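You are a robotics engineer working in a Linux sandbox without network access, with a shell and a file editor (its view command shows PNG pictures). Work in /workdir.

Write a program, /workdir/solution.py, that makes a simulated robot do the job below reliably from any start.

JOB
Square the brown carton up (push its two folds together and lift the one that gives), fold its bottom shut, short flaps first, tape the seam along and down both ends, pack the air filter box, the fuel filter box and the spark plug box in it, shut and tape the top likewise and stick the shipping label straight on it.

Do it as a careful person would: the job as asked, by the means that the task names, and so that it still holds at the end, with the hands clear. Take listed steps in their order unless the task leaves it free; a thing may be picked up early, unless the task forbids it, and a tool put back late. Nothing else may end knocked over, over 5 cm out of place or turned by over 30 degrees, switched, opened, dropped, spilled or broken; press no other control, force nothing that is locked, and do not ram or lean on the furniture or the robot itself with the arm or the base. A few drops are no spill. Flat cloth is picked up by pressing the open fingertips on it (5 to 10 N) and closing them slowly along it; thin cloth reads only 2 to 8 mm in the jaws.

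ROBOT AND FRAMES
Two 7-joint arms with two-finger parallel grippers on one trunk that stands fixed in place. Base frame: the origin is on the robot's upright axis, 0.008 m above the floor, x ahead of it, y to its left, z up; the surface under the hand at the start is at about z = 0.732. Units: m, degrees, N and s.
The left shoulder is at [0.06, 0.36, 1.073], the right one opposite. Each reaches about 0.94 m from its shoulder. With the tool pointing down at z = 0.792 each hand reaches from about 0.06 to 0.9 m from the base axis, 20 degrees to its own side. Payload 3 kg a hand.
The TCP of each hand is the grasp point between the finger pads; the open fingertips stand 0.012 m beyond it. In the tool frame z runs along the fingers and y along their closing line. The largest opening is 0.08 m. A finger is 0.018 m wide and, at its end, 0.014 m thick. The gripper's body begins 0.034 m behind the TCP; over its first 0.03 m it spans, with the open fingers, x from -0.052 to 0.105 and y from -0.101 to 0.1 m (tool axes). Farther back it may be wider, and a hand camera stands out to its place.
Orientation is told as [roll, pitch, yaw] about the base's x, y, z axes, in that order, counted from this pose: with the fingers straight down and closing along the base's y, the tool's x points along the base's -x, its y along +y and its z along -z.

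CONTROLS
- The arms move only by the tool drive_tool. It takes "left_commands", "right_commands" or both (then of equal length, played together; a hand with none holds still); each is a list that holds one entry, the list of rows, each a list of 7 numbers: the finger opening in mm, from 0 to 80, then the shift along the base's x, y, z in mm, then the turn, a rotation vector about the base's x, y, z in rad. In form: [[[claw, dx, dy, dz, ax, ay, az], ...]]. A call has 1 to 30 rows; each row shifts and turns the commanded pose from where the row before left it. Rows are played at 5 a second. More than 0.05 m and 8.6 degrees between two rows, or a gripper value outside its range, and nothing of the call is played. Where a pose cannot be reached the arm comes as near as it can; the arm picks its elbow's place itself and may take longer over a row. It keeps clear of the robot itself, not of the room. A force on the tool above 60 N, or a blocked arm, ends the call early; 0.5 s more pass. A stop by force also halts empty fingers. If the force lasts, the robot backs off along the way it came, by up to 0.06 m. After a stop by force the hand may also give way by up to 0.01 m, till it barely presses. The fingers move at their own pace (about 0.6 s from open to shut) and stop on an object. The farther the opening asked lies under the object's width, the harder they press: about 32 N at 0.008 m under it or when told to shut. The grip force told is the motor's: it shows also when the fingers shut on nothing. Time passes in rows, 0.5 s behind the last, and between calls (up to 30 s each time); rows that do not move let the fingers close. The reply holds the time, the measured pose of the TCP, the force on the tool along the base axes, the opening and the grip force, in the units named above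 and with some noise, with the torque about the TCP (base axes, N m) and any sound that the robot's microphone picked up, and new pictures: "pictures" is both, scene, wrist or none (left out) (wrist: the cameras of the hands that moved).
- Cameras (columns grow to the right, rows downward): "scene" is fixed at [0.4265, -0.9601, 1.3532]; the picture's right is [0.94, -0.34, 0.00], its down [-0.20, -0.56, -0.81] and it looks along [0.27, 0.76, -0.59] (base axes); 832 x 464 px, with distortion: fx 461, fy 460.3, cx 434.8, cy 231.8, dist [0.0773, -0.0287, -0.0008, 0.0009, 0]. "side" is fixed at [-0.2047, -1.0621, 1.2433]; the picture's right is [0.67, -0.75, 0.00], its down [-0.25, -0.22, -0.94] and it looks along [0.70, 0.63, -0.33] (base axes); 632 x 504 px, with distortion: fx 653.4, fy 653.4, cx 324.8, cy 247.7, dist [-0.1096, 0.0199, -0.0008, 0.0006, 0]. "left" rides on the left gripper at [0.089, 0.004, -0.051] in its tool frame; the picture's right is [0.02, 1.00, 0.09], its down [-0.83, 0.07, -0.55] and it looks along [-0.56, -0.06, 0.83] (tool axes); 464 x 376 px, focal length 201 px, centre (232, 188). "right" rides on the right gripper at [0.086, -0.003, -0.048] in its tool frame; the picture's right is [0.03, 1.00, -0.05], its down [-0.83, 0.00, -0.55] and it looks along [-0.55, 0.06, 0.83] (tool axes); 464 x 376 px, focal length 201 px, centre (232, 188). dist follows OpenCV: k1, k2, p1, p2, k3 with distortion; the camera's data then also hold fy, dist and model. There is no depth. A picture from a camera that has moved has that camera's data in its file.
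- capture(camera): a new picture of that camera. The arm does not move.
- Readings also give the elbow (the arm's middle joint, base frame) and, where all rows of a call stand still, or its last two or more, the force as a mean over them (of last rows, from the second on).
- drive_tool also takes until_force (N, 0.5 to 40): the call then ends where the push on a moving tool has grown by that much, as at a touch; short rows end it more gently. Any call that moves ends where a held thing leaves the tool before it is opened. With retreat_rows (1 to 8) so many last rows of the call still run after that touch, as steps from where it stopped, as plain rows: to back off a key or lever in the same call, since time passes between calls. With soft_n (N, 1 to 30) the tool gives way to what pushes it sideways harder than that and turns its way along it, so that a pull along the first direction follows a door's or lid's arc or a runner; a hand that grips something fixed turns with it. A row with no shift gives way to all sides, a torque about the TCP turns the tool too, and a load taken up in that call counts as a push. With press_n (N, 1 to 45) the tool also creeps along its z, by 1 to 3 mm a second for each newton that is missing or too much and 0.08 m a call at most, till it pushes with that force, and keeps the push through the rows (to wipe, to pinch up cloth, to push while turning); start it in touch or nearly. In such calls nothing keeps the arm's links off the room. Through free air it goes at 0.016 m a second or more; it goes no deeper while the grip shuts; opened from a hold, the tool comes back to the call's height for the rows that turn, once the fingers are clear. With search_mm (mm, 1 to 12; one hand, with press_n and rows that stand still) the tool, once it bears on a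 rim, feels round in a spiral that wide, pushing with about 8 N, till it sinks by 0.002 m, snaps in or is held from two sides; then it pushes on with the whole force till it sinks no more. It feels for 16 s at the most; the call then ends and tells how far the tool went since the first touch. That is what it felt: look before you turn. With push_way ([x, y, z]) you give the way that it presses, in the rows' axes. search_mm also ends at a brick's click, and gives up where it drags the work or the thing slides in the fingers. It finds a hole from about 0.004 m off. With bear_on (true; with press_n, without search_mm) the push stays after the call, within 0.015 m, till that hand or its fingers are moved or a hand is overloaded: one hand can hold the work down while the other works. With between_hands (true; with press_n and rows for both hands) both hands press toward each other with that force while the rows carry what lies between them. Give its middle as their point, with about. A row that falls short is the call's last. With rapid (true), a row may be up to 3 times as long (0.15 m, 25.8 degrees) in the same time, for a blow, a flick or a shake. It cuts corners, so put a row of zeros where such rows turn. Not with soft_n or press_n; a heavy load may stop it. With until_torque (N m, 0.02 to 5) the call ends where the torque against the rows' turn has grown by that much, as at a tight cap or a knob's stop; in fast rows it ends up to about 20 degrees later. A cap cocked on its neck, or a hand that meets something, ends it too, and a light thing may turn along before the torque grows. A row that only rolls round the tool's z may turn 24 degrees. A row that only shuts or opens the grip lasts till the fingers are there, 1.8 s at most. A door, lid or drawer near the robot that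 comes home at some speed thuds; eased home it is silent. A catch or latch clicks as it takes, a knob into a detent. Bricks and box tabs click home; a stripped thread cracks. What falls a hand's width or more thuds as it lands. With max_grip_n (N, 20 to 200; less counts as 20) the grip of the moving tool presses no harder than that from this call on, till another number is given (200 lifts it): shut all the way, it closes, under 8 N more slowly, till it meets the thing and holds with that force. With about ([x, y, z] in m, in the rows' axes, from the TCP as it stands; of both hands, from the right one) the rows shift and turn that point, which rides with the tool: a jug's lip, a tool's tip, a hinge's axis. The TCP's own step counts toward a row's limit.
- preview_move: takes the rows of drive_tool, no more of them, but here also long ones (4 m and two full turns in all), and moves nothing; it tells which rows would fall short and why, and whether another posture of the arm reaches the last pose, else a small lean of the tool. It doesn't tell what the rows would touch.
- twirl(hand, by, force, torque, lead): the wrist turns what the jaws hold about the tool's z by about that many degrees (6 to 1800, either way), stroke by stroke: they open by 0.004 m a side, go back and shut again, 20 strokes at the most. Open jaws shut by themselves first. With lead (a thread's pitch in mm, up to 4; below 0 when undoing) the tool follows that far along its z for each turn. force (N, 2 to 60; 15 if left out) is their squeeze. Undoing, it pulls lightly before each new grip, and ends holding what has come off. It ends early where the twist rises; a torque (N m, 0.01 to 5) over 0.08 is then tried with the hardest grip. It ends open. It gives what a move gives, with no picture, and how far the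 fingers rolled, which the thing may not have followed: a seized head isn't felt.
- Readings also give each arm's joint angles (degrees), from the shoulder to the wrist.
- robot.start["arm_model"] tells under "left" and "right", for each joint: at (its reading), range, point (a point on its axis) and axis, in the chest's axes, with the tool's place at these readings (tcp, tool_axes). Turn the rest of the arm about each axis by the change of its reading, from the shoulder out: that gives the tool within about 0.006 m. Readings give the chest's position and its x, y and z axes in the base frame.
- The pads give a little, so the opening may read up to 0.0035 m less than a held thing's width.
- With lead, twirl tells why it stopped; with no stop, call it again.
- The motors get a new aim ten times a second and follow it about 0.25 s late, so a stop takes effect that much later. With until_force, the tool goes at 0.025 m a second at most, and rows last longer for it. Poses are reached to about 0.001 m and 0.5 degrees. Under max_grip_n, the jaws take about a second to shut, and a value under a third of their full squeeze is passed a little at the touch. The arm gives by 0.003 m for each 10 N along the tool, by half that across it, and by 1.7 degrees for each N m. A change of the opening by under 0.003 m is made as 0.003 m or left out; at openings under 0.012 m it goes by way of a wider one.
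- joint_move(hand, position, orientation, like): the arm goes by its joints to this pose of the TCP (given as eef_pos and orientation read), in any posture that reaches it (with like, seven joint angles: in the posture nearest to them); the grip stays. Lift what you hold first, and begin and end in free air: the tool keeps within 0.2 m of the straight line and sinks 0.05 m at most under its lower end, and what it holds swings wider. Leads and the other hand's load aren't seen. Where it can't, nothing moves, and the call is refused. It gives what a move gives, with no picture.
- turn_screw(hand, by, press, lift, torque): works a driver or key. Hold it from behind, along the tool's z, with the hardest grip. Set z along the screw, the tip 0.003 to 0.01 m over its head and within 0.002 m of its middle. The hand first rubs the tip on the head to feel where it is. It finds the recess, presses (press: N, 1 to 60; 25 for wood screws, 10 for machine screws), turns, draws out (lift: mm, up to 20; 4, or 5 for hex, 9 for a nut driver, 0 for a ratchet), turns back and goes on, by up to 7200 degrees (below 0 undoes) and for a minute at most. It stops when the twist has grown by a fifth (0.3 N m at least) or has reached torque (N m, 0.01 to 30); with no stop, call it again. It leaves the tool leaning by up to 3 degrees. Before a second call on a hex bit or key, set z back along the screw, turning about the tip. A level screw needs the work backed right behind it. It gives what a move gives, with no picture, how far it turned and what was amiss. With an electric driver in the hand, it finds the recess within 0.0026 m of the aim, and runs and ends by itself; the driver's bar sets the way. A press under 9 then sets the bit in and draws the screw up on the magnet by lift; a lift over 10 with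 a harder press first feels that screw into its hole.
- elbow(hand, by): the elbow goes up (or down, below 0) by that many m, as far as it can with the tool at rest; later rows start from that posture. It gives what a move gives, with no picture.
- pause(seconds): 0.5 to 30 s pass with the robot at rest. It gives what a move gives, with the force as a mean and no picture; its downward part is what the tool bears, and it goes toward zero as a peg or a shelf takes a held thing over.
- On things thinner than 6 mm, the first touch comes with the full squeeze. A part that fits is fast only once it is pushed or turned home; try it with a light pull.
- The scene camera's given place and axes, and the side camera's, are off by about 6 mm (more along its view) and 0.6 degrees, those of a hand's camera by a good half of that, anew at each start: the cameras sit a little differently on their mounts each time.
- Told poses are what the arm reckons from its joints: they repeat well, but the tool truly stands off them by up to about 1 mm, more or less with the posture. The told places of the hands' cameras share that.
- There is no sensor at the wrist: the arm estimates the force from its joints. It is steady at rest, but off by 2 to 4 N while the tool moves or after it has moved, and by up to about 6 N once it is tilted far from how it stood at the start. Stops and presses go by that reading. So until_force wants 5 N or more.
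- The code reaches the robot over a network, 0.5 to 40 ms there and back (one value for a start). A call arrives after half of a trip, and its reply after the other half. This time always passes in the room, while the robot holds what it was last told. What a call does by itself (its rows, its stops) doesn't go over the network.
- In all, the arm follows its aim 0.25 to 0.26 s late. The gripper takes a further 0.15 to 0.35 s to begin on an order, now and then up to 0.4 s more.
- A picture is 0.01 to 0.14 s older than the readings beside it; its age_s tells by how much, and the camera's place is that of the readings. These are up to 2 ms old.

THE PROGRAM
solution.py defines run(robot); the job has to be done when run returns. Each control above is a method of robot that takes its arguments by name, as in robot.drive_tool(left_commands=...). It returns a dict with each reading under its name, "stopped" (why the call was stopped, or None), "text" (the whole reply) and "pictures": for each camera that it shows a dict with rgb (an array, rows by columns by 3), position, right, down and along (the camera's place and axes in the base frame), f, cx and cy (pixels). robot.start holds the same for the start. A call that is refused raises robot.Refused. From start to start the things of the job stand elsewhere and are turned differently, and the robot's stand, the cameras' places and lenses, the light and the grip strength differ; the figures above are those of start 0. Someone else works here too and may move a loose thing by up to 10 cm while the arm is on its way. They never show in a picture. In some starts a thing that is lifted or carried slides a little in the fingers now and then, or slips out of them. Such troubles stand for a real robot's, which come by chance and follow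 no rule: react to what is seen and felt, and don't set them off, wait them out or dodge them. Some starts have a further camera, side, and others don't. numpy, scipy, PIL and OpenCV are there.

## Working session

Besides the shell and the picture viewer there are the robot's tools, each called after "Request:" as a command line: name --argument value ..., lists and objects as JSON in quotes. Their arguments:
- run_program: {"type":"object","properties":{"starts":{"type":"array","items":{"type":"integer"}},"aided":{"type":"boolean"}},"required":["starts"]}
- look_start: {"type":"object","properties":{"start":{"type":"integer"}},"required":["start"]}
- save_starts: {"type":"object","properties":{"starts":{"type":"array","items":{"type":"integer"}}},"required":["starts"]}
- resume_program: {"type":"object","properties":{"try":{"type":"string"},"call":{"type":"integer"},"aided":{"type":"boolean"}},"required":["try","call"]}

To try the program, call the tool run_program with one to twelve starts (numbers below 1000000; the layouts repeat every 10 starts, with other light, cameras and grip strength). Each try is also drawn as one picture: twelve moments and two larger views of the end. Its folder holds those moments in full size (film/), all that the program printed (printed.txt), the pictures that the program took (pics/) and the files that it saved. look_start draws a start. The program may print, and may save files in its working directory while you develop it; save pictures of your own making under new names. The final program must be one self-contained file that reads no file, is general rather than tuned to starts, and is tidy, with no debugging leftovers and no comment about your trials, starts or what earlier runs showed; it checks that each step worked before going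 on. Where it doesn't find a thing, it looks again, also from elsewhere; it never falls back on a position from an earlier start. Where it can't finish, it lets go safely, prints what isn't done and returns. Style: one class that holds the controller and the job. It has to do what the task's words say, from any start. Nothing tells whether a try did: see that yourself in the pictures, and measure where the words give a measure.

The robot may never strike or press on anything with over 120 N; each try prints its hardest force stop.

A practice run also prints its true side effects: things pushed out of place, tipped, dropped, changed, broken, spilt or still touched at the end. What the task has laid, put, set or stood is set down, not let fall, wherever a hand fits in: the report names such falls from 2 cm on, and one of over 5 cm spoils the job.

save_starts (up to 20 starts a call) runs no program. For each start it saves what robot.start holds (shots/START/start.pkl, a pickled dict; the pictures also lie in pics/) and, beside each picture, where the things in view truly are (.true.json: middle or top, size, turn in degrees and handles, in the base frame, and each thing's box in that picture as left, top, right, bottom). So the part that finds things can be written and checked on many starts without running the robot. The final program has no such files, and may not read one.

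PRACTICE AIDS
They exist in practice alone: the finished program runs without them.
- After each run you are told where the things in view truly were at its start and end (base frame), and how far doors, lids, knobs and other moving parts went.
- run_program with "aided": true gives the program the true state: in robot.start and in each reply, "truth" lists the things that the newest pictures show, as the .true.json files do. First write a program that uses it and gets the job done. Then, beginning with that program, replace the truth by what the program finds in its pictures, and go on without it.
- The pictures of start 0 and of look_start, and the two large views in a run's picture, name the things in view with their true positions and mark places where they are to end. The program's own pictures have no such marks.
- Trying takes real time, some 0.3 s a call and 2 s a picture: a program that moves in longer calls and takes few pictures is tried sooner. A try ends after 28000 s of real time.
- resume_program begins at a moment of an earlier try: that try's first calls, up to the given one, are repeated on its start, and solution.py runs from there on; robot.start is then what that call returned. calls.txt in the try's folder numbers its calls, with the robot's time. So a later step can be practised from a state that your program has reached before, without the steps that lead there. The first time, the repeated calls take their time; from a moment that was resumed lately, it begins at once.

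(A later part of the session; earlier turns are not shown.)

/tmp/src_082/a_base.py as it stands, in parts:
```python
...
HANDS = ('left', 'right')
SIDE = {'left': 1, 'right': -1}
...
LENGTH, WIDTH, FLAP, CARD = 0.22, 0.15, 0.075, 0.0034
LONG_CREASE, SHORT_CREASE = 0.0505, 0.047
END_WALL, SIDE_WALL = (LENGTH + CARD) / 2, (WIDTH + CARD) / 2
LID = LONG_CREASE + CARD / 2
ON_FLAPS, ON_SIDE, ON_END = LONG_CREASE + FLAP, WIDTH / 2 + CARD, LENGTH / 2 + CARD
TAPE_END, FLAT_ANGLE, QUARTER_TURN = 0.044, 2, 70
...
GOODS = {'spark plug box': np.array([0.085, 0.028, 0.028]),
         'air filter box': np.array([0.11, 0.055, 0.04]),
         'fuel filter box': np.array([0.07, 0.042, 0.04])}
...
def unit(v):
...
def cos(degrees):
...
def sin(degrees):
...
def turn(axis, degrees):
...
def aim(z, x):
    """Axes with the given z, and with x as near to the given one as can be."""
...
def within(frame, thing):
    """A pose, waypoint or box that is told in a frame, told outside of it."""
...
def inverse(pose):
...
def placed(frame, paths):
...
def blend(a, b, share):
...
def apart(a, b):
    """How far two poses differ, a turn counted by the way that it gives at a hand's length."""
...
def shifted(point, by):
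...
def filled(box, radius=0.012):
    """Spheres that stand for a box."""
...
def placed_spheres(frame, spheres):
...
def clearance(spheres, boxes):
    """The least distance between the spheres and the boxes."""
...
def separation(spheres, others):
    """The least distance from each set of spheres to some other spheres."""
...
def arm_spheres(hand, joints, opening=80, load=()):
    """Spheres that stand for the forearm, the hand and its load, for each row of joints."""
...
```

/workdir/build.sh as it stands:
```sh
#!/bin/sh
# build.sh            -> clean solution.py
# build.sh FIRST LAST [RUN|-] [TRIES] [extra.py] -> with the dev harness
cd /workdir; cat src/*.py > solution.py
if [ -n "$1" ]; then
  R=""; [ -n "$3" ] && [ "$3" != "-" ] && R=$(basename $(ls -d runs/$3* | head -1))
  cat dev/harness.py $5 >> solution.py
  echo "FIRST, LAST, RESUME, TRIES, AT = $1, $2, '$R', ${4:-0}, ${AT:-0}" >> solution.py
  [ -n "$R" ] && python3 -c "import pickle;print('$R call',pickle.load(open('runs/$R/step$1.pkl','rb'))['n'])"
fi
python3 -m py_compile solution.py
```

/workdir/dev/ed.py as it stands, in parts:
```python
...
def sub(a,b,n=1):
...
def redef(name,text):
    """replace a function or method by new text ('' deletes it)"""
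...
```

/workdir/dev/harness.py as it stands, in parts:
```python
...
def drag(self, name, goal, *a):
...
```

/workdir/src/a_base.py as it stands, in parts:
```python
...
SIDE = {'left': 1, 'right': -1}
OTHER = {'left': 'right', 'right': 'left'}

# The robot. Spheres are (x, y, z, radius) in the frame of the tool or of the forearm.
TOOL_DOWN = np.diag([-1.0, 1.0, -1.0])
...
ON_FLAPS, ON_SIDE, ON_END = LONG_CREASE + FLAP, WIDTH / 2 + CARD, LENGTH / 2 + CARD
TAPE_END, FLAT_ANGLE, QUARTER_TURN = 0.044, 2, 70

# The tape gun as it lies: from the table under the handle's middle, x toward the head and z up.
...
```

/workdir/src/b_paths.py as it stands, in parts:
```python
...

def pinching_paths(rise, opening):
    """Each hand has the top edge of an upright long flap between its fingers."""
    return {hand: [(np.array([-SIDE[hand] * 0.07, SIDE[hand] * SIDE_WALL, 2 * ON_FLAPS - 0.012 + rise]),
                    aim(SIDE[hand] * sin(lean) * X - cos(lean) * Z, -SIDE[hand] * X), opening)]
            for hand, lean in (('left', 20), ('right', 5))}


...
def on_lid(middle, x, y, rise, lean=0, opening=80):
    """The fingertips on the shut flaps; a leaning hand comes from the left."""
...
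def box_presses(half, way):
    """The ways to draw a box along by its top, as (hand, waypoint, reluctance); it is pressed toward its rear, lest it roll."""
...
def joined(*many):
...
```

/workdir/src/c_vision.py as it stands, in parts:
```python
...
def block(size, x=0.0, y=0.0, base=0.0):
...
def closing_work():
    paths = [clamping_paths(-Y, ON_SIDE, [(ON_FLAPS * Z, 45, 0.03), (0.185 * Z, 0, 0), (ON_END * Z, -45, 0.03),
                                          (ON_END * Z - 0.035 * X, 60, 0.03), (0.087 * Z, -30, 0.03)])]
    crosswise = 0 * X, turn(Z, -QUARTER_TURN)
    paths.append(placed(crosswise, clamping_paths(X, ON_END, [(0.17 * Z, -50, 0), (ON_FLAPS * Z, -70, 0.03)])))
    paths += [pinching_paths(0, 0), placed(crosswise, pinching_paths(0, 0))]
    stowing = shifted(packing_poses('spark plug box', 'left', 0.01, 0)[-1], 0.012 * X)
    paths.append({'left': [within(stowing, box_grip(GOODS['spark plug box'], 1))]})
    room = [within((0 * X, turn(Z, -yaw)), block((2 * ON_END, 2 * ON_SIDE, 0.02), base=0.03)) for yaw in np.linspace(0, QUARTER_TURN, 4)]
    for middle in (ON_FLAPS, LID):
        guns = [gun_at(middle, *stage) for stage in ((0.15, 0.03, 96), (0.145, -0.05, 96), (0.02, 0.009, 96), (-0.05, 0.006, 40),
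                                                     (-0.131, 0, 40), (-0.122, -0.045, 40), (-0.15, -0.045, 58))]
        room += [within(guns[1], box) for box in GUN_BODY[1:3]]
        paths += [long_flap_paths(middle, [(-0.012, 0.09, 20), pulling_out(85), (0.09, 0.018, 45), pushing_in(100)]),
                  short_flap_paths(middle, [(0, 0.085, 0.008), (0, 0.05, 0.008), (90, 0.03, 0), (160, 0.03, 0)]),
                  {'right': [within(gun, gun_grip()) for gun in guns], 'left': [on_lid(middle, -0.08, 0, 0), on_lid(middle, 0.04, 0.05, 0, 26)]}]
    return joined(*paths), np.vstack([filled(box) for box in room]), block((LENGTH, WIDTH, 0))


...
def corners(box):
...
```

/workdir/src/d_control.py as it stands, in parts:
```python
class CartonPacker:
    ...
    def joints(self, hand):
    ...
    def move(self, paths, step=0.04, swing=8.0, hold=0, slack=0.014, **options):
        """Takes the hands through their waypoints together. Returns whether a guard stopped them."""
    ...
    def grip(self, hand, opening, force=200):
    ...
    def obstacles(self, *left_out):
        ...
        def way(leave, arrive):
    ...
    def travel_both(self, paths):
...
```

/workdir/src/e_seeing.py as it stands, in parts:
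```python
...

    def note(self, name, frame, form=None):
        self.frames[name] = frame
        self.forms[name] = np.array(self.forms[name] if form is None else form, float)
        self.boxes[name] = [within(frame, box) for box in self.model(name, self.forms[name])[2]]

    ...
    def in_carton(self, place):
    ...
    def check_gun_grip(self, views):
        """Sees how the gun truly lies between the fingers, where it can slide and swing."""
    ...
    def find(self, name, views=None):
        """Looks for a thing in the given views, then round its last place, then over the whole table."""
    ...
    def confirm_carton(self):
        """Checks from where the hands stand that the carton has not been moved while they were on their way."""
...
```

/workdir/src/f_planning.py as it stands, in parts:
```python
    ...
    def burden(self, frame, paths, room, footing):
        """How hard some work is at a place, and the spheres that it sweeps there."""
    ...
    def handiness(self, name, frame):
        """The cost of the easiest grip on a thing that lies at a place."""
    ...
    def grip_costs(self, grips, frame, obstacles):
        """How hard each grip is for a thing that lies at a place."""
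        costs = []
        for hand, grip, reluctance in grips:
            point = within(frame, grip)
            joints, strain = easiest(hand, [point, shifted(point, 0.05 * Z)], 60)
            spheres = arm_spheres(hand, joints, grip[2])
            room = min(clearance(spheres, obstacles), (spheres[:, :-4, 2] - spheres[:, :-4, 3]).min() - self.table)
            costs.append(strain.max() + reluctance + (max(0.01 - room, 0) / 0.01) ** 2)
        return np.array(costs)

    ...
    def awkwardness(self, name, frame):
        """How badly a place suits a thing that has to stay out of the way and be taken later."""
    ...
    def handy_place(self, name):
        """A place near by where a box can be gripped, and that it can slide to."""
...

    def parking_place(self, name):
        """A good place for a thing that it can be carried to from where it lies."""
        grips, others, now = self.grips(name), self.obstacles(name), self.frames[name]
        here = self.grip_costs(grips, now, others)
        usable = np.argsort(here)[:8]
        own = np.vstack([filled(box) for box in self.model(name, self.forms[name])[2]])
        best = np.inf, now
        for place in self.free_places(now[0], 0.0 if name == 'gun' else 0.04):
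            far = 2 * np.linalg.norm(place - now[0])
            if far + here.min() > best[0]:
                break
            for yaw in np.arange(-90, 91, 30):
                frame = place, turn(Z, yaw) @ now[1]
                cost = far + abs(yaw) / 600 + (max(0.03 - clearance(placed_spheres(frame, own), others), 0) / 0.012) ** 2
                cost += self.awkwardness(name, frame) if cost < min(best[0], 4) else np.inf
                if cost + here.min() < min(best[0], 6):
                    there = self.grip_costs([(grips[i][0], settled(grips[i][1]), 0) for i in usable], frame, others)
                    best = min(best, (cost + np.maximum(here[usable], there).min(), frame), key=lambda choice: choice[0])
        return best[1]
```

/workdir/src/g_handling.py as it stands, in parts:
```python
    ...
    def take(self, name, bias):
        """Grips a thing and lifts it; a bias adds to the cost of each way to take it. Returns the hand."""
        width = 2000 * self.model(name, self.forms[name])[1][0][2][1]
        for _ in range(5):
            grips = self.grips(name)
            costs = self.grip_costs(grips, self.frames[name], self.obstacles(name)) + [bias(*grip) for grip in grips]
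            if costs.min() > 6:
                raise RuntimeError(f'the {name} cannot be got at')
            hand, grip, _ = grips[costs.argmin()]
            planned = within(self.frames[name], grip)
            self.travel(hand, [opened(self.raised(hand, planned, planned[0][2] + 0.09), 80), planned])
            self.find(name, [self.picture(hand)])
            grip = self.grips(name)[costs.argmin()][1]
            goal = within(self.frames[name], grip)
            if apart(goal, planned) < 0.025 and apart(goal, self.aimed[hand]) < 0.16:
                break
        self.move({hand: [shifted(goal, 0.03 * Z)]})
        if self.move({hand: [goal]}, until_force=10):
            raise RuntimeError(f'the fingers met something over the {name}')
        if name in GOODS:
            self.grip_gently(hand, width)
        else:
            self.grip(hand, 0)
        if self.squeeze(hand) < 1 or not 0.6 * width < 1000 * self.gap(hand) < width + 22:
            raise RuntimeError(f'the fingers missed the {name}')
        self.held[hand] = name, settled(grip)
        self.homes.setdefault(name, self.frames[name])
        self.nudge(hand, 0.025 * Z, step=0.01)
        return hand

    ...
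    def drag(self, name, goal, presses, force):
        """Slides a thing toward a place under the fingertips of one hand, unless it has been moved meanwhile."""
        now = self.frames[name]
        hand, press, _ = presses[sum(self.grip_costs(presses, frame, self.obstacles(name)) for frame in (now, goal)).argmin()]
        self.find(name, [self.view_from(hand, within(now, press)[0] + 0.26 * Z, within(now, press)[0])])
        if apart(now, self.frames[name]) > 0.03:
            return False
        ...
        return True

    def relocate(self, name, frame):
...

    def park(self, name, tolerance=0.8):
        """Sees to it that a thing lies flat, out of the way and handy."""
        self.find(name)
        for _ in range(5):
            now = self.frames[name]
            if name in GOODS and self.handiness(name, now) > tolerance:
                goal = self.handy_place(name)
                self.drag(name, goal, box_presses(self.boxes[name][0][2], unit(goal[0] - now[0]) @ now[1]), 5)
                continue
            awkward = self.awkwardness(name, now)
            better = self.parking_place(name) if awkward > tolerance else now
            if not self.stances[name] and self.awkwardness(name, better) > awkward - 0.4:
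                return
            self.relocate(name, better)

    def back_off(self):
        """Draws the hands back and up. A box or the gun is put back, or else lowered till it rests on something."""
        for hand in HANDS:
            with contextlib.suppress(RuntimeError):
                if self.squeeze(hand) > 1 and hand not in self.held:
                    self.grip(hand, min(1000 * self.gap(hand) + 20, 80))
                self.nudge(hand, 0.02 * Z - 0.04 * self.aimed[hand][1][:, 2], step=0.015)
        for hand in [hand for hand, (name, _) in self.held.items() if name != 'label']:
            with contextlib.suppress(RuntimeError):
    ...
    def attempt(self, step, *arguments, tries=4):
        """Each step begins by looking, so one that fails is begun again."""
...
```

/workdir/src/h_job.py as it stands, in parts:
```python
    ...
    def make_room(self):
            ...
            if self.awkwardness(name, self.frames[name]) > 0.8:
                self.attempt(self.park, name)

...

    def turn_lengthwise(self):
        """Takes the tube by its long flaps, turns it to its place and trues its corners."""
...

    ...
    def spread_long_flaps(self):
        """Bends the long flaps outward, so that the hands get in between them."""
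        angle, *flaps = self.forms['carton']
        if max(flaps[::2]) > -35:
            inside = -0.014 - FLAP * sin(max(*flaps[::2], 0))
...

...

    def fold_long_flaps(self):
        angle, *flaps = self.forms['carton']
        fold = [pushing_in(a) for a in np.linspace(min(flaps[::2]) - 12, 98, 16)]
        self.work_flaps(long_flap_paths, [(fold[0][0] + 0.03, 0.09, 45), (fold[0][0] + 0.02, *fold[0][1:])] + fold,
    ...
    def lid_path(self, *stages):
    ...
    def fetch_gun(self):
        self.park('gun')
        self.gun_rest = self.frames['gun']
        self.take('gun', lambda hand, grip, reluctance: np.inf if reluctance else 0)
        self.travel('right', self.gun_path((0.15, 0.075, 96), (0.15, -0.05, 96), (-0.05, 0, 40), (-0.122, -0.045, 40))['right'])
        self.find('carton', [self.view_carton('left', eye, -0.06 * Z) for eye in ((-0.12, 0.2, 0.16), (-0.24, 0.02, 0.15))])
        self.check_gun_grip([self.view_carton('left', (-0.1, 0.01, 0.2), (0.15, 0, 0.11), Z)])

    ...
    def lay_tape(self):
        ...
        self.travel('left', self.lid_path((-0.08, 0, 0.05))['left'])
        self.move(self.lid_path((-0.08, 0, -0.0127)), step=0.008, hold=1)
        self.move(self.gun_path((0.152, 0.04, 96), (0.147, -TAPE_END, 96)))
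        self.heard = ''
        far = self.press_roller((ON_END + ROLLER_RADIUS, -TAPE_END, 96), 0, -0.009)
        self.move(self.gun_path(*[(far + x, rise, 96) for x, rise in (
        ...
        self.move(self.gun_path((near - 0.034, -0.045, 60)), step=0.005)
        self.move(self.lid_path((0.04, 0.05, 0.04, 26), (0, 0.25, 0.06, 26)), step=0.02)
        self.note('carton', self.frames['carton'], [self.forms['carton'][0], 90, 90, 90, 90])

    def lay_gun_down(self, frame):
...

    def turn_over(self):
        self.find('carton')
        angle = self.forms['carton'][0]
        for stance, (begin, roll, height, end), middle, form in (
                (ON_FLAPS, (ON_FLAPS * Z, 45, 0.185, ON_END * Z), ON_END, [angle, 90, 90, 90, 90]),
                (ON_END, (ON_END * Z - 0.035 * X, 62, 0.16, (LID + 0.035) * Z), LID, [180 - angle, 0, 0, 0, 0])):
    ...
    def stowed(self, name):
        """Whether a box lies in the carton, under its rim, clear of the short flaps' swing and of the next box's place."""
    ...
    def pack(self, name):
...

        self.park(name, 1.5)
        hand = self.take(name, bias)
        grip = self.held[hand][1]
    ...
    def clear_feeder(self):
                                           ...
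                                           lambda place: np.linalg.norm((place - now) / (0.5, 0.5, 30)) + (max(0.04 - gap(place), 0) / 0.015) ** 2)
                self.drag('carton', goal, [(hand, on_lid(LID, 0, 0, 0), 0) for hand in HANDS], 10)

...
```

View /workdir/pics/a.png

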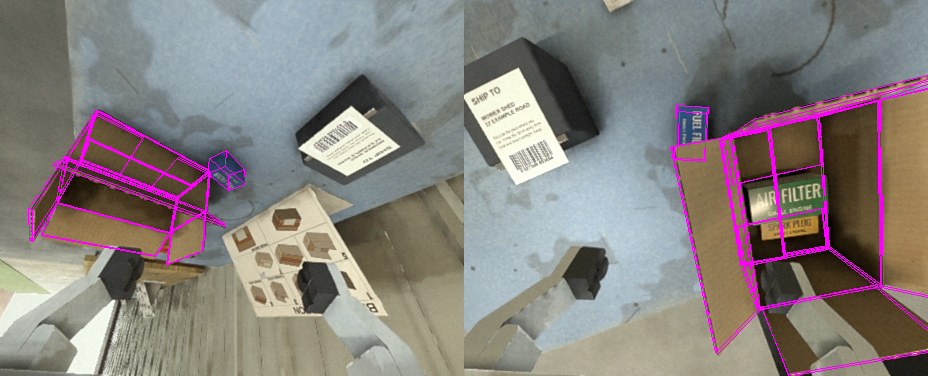

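```bash
cd /workdir && cat > /tmp/e.py <<'EOF'
exec(open('dev/ed.py').read())
redef('pinching_paths','''
def pinching_paths(middle, angles, rise, opening):
    """Each hand has the free edge of a long flap between its fingers. The flaps stand upright or are bent outward."""
    paths = {}
    for hand, angle, lean in zip(('right', 'left'), angles, (-5, 20)):
        out = SIDE[hand] * Y
        span = cos(angle) * Z - sin(angle) * out
        x, lean, camera = (-SIDE[hand] * 0.07, lean, -SIDE[hand]) if max(angles) > -30 else (-0.03, 20, -1)
        edge = x * X + SIDE_WALL * out + (middle + LONG_CREASE) * Z + (FLAP - 0.012 + rise) * span
        paths[hand] = [(edge, aim(sin(lean) * X - cos(lean) * span, camera * X), opening)]
    return paths
''')
sub("paths += [pinching_paths(0, 0), placed(crosswise, pinching_paths(0, 0))]","pinch = pinching_paths(ON_FLAPS, (0, 0), 0, 0)\n    paths += [pinch, placed(crosswise, pinch)]")
redef('turn_lengthwise','''
    def carry_carton(self, goal, angle):
        """Takes the carton by its long flaps to a place, and sets its walls to an angle on the way."""
        frame, (now, *flaps) = self.frames['carton'], self.forms['carton']
        skew = WIDTH / 2 * (cos(now) - cos(angle))

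        def pinch(share, rise, opening):
            paths = pinching_paths(self.middle, flaps[::2], rise, opening)
            return placed(blend(frame, goal, share), {hand: [shifted(path[0], -SIDE[hand] * skew * share * X)] for hand, path in paths.items()})

        carrying = joined(*[pinch(share, 0.003, 0) for share in np.linspace(0, 1, 20)])
        self.travel_both(joined(pinch(0, 0.04, 40), carrying))
        if self.move(pinch(0, 0, 40), until_force=8):
            raise RuntimeError('a finger came down on a flap')
        self.move(pinch(0, 0, 0), hold=2, max_grip_n=20)
        if min(map(self.gap, HANDS)) < 0.001:
            raise RuntimeError('the fingers missed a flap')
        self.move(carrying, hold=2)
        for rise, opening in ((0, 0), (0, 40), (0.04, 40)):
            self.move(pinch(1, rise, opening), hold=1)
        self.note('carton', goal, [angle, *flaps])
        self.find('carton')

    def drag_carton(self, goal):
        self.drag('carton', goal, [(hand, on_lid(self.middle, x, 0, 0), -3 * x) for hand in HANDS for x in (0, -0.05)], 11)

    def bring_carton(self, goal):
        """Sees to it that the standing carton is at a place: by its long flaps while they are open, or else by its lid."""
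        for _ in range(4):
            if apart(self.frames['carton'], goal) < 0.025:
                return
            if max(self.forms['carton'][1::2]) < 20:
                self.carry_carton(goal, self.forms['carton'][0])
            else:
                self.drag_carton(goal)

    def turn_lengthwise(self):
        """Turns the tube to its place and trues its corners."""
        for _ in range(4):
            if apart(self.frames['carton'], self.work_place) > 0.012 or abs(self.forms['carton'][0] - 90) > 1.2:
                self.carry_carton(self.work_place, 90)
''')
sub("self.drag('carton', goal, [(hand, on_lid(LID, 0, 0, 0), 0) for hand in HANDS], 10)","self.drag_carton(goal)")
sub('''so that the hands get in between them."""
''','''so that the hands get in between them."""
        self.bring_carton(self.work_place)
''')
sub('''    def fold_long_flaps(self):
''','''    def fold_long_flaps(self):
        self.bring_carton(self.work_place)
''')
sub('''        self.park('gun')
''','''        self.park('gun')
        self.bring_carton(self.work_place)
''')
sub('''        self.check_gun_grip([''','''        if apart(self.frames['carton'], self.work_place) > 0.035:
            raise RuntimeError('the carton has been moved')
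        self.check_gun_grip([''')
sub('''        self.move(self.lid_path((-0.08, 0, -0.0127)), step=0.008, hold=1)
''','''        self.move(self.lid_path((-0.08, 0, -0.0127)), step=0.008, hold=1)
        self.note('carton', self.frames['carton'], [self.forms['carton'][0], 90, 90, 90, 90])
        self.confirm_carton()
''')
sub('''(0, 0.25, 0.06, 26)), step=0.02)
        self.note('carton', self.frames['carton'], [self.forms['carton'][0], 90, 90, 90, 90])
''','''(0, 0.25, 0.06, 26)), step=0.02)
''')
sub('''    def turn_over(self):
        self.find('carton')
''','''    def turn_over(self):
        self.find('carton')
        if self.middle == ON_FLAPS:
            self.bring_carton(self.work_place)
''')
sub('''        self.park(name, 1.5)
        hand = self.take(name, bias)''','''        self.find(name)
        if self.stowed(name):
            return
        if self.stances[name] or not self.in_carton(self.frames[name][0]):
            self.park(name, 1.5)
        self.bring_carton(self.work_place)
        hand = self.take(name, bias)''')
sub('''        self.frames[name] = frame
''','''        if name == 'carton' and self.middle == LID:
            for inside in [other for other in GOODS if self.in_carton(self.frames[other][0])]:
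                self.note(inside, within(frame, within(inverse(self.frames[name]), self.frames[inside])))
        self.frames[name] = frame
''')
sub('''    def note(self, name, frame, form=None):
''','''    def note(self, name, frame, form=None):
        """Keeps a thing's place in mind; what lies in the carton goes along with it."""
''')
sub('''            room = min(clearance(spheres, obstacles), (spheres[:, :-4, 2] - spheres[:, :-4, 3]).min() - self.table)
            costs.append(strain.max() + reluctance + (max(0.01 - room, 0) / 0.01) ** 2)''','''            room = min(clearance(spheres + np.outer(np.linspace(0, 0.1, 4), [0, 0, 1, 0])[:, None], obstacles),
                       (spheres[:, :-4, 2] - spheres[:, :-4, 3]).min() - self.table)
            costs.append(strain.max() + reluctance + (max(0.01 - room, 0) / 0.01) ** 2 + IMPOSSIBLE * (room < -0.009))''')
sub("spheres = arm_spheres(hand, joints, grip[2])","spheres = arm_spheres(hand, joints[:1], grip[2])")
sub("TAPE_END, FLAT_ANGLE, QUARTER_TURN = 0.044, 2, 70\n","TAPE_END, FLAT_ANGLE, QUARTER_TURN = 0.044, 2, 70\n")
sub("OTHER = {'left': 'right', 'right': 'left'}\n","OTHER = {'left': 'right', 'right': 'left'}\nIMPOSSIBLE = 6  # the cost from which a planned grip isn't tried\n")
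sub('''        hand, press, _ = presses[sum(self.grip_costs(presses, frame, self.obstacles(name)) for frame in (now, goal)).argmin()]
''','''        costs = sum(self.grip_costs(presses, frame, self.obstacles(name)) for frame in (now, goal))
        if costs.min() > IMPOSSIBLE:
            raise RuntimeError(f'the {name} cannot be got at')
        hand, press, _ = presses[costs.argmin()]
''')
sub("            if costs.min() > 6:","            if costs.min() > IMPOSSIBLE:")
sub("min(best[0], 6)","min(best[0], IMPOSSIBLE)")
redef('park','''
    def park(self, name, tolerance=0.8):
        """Sees to it that a thing lies flat, out of the way and handy."""
        for _ in range(6):
            now = self.frames[name]
            hard = self.handiness(name, now)
            if hard > 1.5 and self.middle and not self.in_carton(now[0]) and clearance(np.r_[now[0], 0.15], self.boxes['carton']) < 0:
                self.bring_carton(self.place_clear_of(name))
                hard = self.handiness(name, now)
            if hard > tolerance and name in GOODS and not self.in_carton(now[0]):
                goal = self.handy_place(name)
                self.drag(name, goal, box_presses(self.boxes[name][0][2], unit(goal[0] - now[0]) @ now[1]), 5)
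                continue
            awkward = self.awkwardness(name, now)
            better = self.parking_place(name) if awkward > tolerance else now
            if not self.stances[name] and self.awkwardness(name, better) > awkward - 0.4:
                return
            self.relocate(name, better)

    def clear_away(self, name):
        self.find(name)
        self.park(name)
''')
sub("self.attempt(self.park, name)","self.attempt(self.clear_away, name)")
sub("        self.park('gun')\n","        self.clear_away('gun')\n")
sub('''    def parking_place(self, name):''','''    def place_clear_of(self, name):
        """A place near by for the standing carton that leaves a hand the most room at a thing."""
        now, body = self.frames['carton'], filled(block((LENGTH, WIDTH, 0.05)))
        own = np.vstack([filled(box) for box in self.boxes[name]])
        pinch = pinching_paths(self.middle, (-50, -50), 0, 0), body, block((LENGTH, WIDTH, 0))

        def cost(shift):
            outside = self.obstacles('carton', *[other for other in GOODS if self.in_carton(self.frames[other][0])])
            room = min(clearance(placed_spheres(shifted(now, share * shift), body), outside) for share in (0.3, 0.6, 1))
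            return (self.burden(shifted(now, shift), *pinch)[0] + (max(0.01 - room, 0) / 0.01) ** 2
                    - 20 * separation(placed_spheres(shifted(now, shift), body), own))

        return shifted(now, min((far * turn(Z, yaw) @ X for far in (0.06, 0.1, 0.14) for yaw in range(0, 360, 15)), key=cost))

    def parking_place(self, name):''')
EOF
python3 /tmp/e.py; cat dev/p1.py; AT=463 ./build.sh 14 17 097_start33 3
```

```text
exec(open('/workdir/dev/off.py').read())
W=pickle.load(open('/workdir/dev/worlds.pkl','rb'))
def world(s):
    j=packer(s); w=W[s]; j.table=w['table']; j.table_edges=w['table_edges']
    for n,f in w['frames'].items():
        p=place_of(f)
        if n=='label': p[2]=wrap(p[2],0,180); n='feeder'
        if n=='board' and p[0]<0.8: p[0]=1.0
        j.note(n,level_frame(*p,j.table),w.get("forms",{}).get(n))
    return j
def top(j,extra=()):
    im=np.full((300,560,3),255,np.uint8); px=lambda p:(int((0.55-p[1])*350),int((1.2-p[0])*350))
    for c in j.swept:
        h=c[2]-j.table-0.06
        if h<c[3]: cv2.circle(im,px(c),int(350*np.sqrt(c[3]**2-max(h,0)**2)),(225,225,225),-1)
    for n,o in j.table_edges: t=np.cross(Z,n); cv2.line(im,px(n*o-2*t),px(n*o+2*t),(0,0,255),1)
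    def box(b,c): cv2.polylines(im,[cv2.convexHull(np.array([px(p) for p in corners(b)]))],True,c,1)
    for b in extra: box(b,(180,180,0))
    for n,B in j.boxes.items():
        for b in (B if n!='carton' else [within(j.frames[n],FLAT_CARTON)]): box(b,(0,0,0))
    box(within(j.squaring_place,FLAT_CARTON),(255,0,0)); box(within(j.work_place,block((LENGTH,WIDTH,0))),(0,160,0))
    return im
if __name__=='__main__':
    ims=[]
    for s in map(int,sys.argv[1:] or range(10)):
        j=world(s); t0=time.time(); j.choose_places(); t1=time.time()
        print(s,'work',np.round(place_of(j.work_place),3),round(j.burden(j.work_place,*closing_work())[0],2),'sq',np.round(np.subtract(place_of(j.squaring_place),place_of(j.frames['carton'])),3),round(j.burden(j.squaring_place,*squaring_work())[0],2),round(t1-t0),end=' | ')
        old=[]
        for n in (*GOODS,'gun'):
            a=j.awkwardness(n,j.frames[n])
            if a>0.6:
                old+=j.boxes[n]; j.note(n,j.parking_place(n)); print(n[:3],round(a,1),'->',round(j.awkwardness(n,j.frames[n]),1),end=' ')
        print(round(time.time()-t1)); ims.append(top(j,old))
    save('o',sheet(ims,3))
097_start33 call 446
```

Request:
resume_program --try "097_start33" --call 463 --aided true

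```text
start 33: the program ran to its end; ended at 1333 s after 179 calls; force stops 0; side effects: none; picture: runs/099_start33/film.png
truly, at the start (base frame, m): brown carton middle [0.74, 0.001, 0.749], turned -104.0 degrees; air filter box middle [0.659, 0.205, 0.767], turned -112.0 degrees; brown carton inside top [0.696, 0.012, 0.825], turned -104.0 degrees; fuel filter box middle [0.793, 0.19, 0.767], turned 109.0 degrees; spark plug box middle [0.747, 0.299, 0.761], turned 175.0 degrees; shipping label middle [0.91, 0.198, 0.822], turned -93.0 degrees; brown carton back bottom flap middle [0.618, -0.124, 0.758], turned to 0.0 degrees (shut 90.0, open 0.0); brown carton right bottom flap middle [0.613, -0.159, 0.751], turned to -0.0 degrees (shut 90.0, open 0.0); brown carton back wall middle [0.704, -0.145, 0.758], turned to 178.0 degrees (shut 90.0, open 0.0); brown carton right wall middle [0.696, -0.179, 0.751], turned to 2.0 degrees (shut 90.0, open 0.0); brown carton right top flap middle [0.778, -0.199, 0.751], turned to -0.0 degrees (shut 90.0, open 0.0); brown carton back top flap middle [0.79, -0.166, 0.758], turned to 0.0 degrees (shut 90.0, open 0.0); brown carton front bottom flap middle [0.653, 0.022, 0.749], turned to 0.0 degrees (shut 90.0, open 0.0); brown carton left bottom flap middle [0.665, 0.055, 0.755], turned to 0.0 degrees (shut 90.0, open 0.0); brown carton left wall middle [0.748, 0.035, 0.755], turned to 2.0 degrees (shut 90.0, open 0.0); brown carton front top flap middle [0.826, -0.02, 0.749], turned to 0.0 degrees (shut 90.0, open 0.0)
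truly, at the end (base frame, m): brown carton middle [0.657, -0.148, 0.799], turned 165.0 degrees; shipping label middle [0.91, 0.198, 0.822], turned -93.0 degrees; brown carton left top flap middle [0.744, -0.093, 0.846], turned to 90.5 degrees (shut 90.0, open 0.0); brown carton right top flap middle [0.602, -0.053, 0.846], turned to 90.1 degrees (shut 90.0, open 0.0); brown carton front top flap middle [0.666, -0.111, 0.85], turned to 90.3 degrees (shut 90.0, open 0.0); brown carton back top flap middle [0.68, -0.035, 0.85], turned to 90.3 degrees (shut 90.0, open 0.0); brown carton left wall middle [0.782, -0.101, 0.799], turned to 87.8 degrees (shut 90.0, open 0.0); brown carton right wall middle [0.565, -0.045, 0.799], turned to 87.8 degrees (shut 90.0, open 0.0); brown carton back wall middle [0.69, 0.002, 0.799], turned to 92.2 degrees (shut 90.0, open 0.0); brown carton front bottom flap middle [0.666, -0.111, 0.749], turned to 90.0 degrees (shut 90.0, open 0.0); leaflet middle [1.104, -0.173, 0.88], turned -93.0 degrees; label feeder middle [0.936, 0.196, 0.784], turned -93.0 degrees; red tape gun middle [0.787, -0.507, 0.776], turned 8.0 degrees
truly, parts that move: brown carton back bottom flap turns from 90 (shut) to 0 (open) degrees: 0 at the start, 0 to 90.2 on the way, 90 at the end; brown carton right bottom flap turns from 90 (shut) to 0 (open) degrees: -0 at the start, -0 to 89.9 on the way, 89.7 at the end; brown carton back wall turns from 90 (shut) to 0 (open) degrees: 178 at the start, 92.2 to 178 on the way, 92.2 at the end; brown carton right wall turns from 90 (shut) to 0 (open) degrees: 2 at the start, 2 to 87.8 on the way, 87.8 at the end; brown carton right top flap turns from 90 (shut) to 0 (open) degrees: -0 at the start, -0 to 147.9 on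 the way, 90.1 at the end; brown carton back top flap turns from 90 (shut) to 0 (open) degrees: 0 at the start, -53.7 to 90.3 on the way, 90.3 at the end; brown carton front bottom flap turns from 90 (shut) to 0 (open) degrees: 0 at the start, 0 to 90.2 on the way, 90 at the end; brown carton left bottom flap turns from 90 (shut) to 0 (open) degrees: 0 at the start, 0 to 89.9 on the way, 89.7 at the end
```

```bash
cd /workdir && cut -c1-170 runs/099*/log.txt | tail -n +6
```

```text
  [469] fuel f v[467, 469] [0.22, 0.9, 0.0] [  0.818   0.01  -28.752] [1.02] true at [-0.7  1.  20.2] yaw 1.8 scale 1.014 tilt 90
  [476] confirm 0.95 4
  [490] carton v[486, 490] [0.89] [  0.672  -0.215 -14.532] [ 92.4 -51.   -1.3 -52.1  -0.2] true th 87.8 at [-1.8  7.6 50.9] yaw -1.0 tilt 5.8 flaps [-51, 0, -50, 0]
  [492] fuel f v[492] [0.92] [  0.816   0.009 -27.51 ] [1.02] true at [ 1.1  2.3 20.2] yaw 0.5 scale 1.014 tilt 90
  [509] release fue 42.8 gap 40.3 F 2.3
  [512] fuel f v[512] [0.92] [0.805 0.285 1.133] [1.02] true at [ 0.3  3.  20.2] yaw -0.1 scale 1.014 tilt 90
  [518] confirm 0.87 0
  [532] carton v[528, 532] [0.89] [  0.672  -0.074 -12.748] [ 92.4 -51.5  -1.1 -51.6   0.1] true th 87.8 at [ 0.9 -1.2 51.4] yaw 0.1 tilt 0.0 flaps [-51, 0, -50, 0]
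  [534] fuel f v[534] [0.94] [0.805 0.286 1.423] [1.02] true at [ 0.4  1.7 20.2] yaw -0.4 scale 1.014 tilt 90
  [553] carton v[553] [0.99] [  0.67   -0.077 -12.809] [ 92.2 -54.2  -2.6 -51.6  -2.3] true th 87.8 at [ 2.1  1.9 51.4] yaw 0.1 tilt 0.0 flaps [-51, 0, -50, 0]
  [555] release fue 42.8 gap 40.3 F 4.7
  [559] fuel f v[559] [0.9] [   0.671   -0.077 -102.875] [1.02] true at [-1.   2.8 17.6] yaw -0.1 scale 1.014 tilt 90
STEP 15 folding the short top flaps (call 559, t 1110, cpu 4)
  [567] confirm 0.86 3
  [578] carton v[576, 578] [0.9] [  0.672  -0.072 -14.952] [ 92.4 -51.1  90.1 -52.2  90. ] true th 87.8 at [ 0.2 -0.8 51.4] yaw 0.0 tilt 0.0 flaps [-51, 91, -50, 90]
STEP 16 folding the long top flaps (call 578, t 1179, cpu 5)
  [582] confirm 0.76 2
  [589] carton v[587, 589] [0.84] [  0.671  -0.071 -14.954] [93.  57.9 90.5 54.1 90. ] true th 87.7 at [ 1.7 -1.4 51.4] yaw 0.2 tilt 0.1 flaps [53, 90, 53, 90]
STEP 17 taping the top (call 589, t 1227, cpu 5)
  [594] gun v[592, 594] [0.98] [ 0.695 -0.538  7.854] [] true at [ 0.4 -0.3 28.2] yaw 0.1
  [596] gun v[596] [0.93] [ 0.697 -0.537  7.537] [] true at [-0.8 -0.9 28.2] yaw 0.5
  [606] carton v[604, 606] [0.89] [  0.672  -0.071 -15.047] [92.1 53.9 90.7 54.1 90. ] true th 87.7 at [ 0.8 -1.6 51.4] yaw 0.3 tilt 0.1 flaps [53, 90, 53, 90]
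  [608] grip v[608] [0.75, 0.75, 0.75] [1.1 0.  0.8] -0.3
  [613] confirm 0.90 3
   [628] drive_tool F17  ['heard: snap']
  [638] gun v[638] [0.96] [ 0.699 -0.535  7.184] [] true at [-2.2 -1.7 28.2] yaw 0.8
  [642] carton v[640, 642] [0.82] [  0.673  -0.073 -15.163] [92.7 91.3 90.  88.7 90. ] true th 87.8 at [ 0.8 -0.1 51.4] yaw 0.7 tilt 0.0 flaps [90, 90, 90, 90]
END (call 642, t 1333, cpu 7)
```

```bash
cd /workdir && ls && cat build.sh && cat sm.sh && wc -l src/*.py && ls runs 2>/dev/null | tail -5
```

```text
__pycache__
build.sh
dev
gp.py
lg.sh
mk.sh
mont.py
pics
rp.py
runs
shots
sm.sh
solution.py
src
start0
summ.py
#!/bin/sh
# build.sh            -> clean solution.py
# build.sh FIRST LAST [RUN|-] [TRIES] [extra.py] -> with the dev harness
cd /workdir; cat src/*.py > solution.py
if [ -n "$1" ]; then
  R=""; [ -n "$3" ] && [ "$3" != "-" ] && R=$(basename $(ls -d runs/$3* | head -1))
  cat dev/harness.py $5 >> solution.py
  echo "FIRST, LAST, RESUME, TRIES, AT = $1, $2, '$R', ${4:-0}, ${AT:-0}" >> solution.py
  [ -n "$R" ] && python3 -c "import pickle;print('$R call',pickle.load(open('runs/$R/step$1.pkl','rb'))['n'])"
fi
python3 -m py_compile solution.py
#!/bin/sh
# short summary of runs: troubles only
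cd /workdir; N=${1:-$(ls runs | tail -1 | cut -c1-3)}
for R in runs/${N}*; do echo "== $R $(tail -n 2 $R/printed.txt | cut -c1-200)"; awk '/^STEP/{s=$2; next} /^  \[[0-9]+\] / && !/NOT FOUND/ {next} /heard: snap.\]/{next} /joint_move was refused/{next} {gsub(/  +/," "); gsub(/out of reach, approached as far as the arm can/,"OOR"); print s":"substr($0,1,170)}' $R/log.txt | head -${2:-14}; done
   227 src/a_base.py
   173 src/b_paths.py
   309 src/c_vision.py
   187 src/d_control.py
   241 src/e_seeing.py
   142 src/f_planning.py
   139 src/g_handling.py
   460 src/h_job.py
  1878 total
097_start32
097_start33
097_start36
098_start33
099_start33
```

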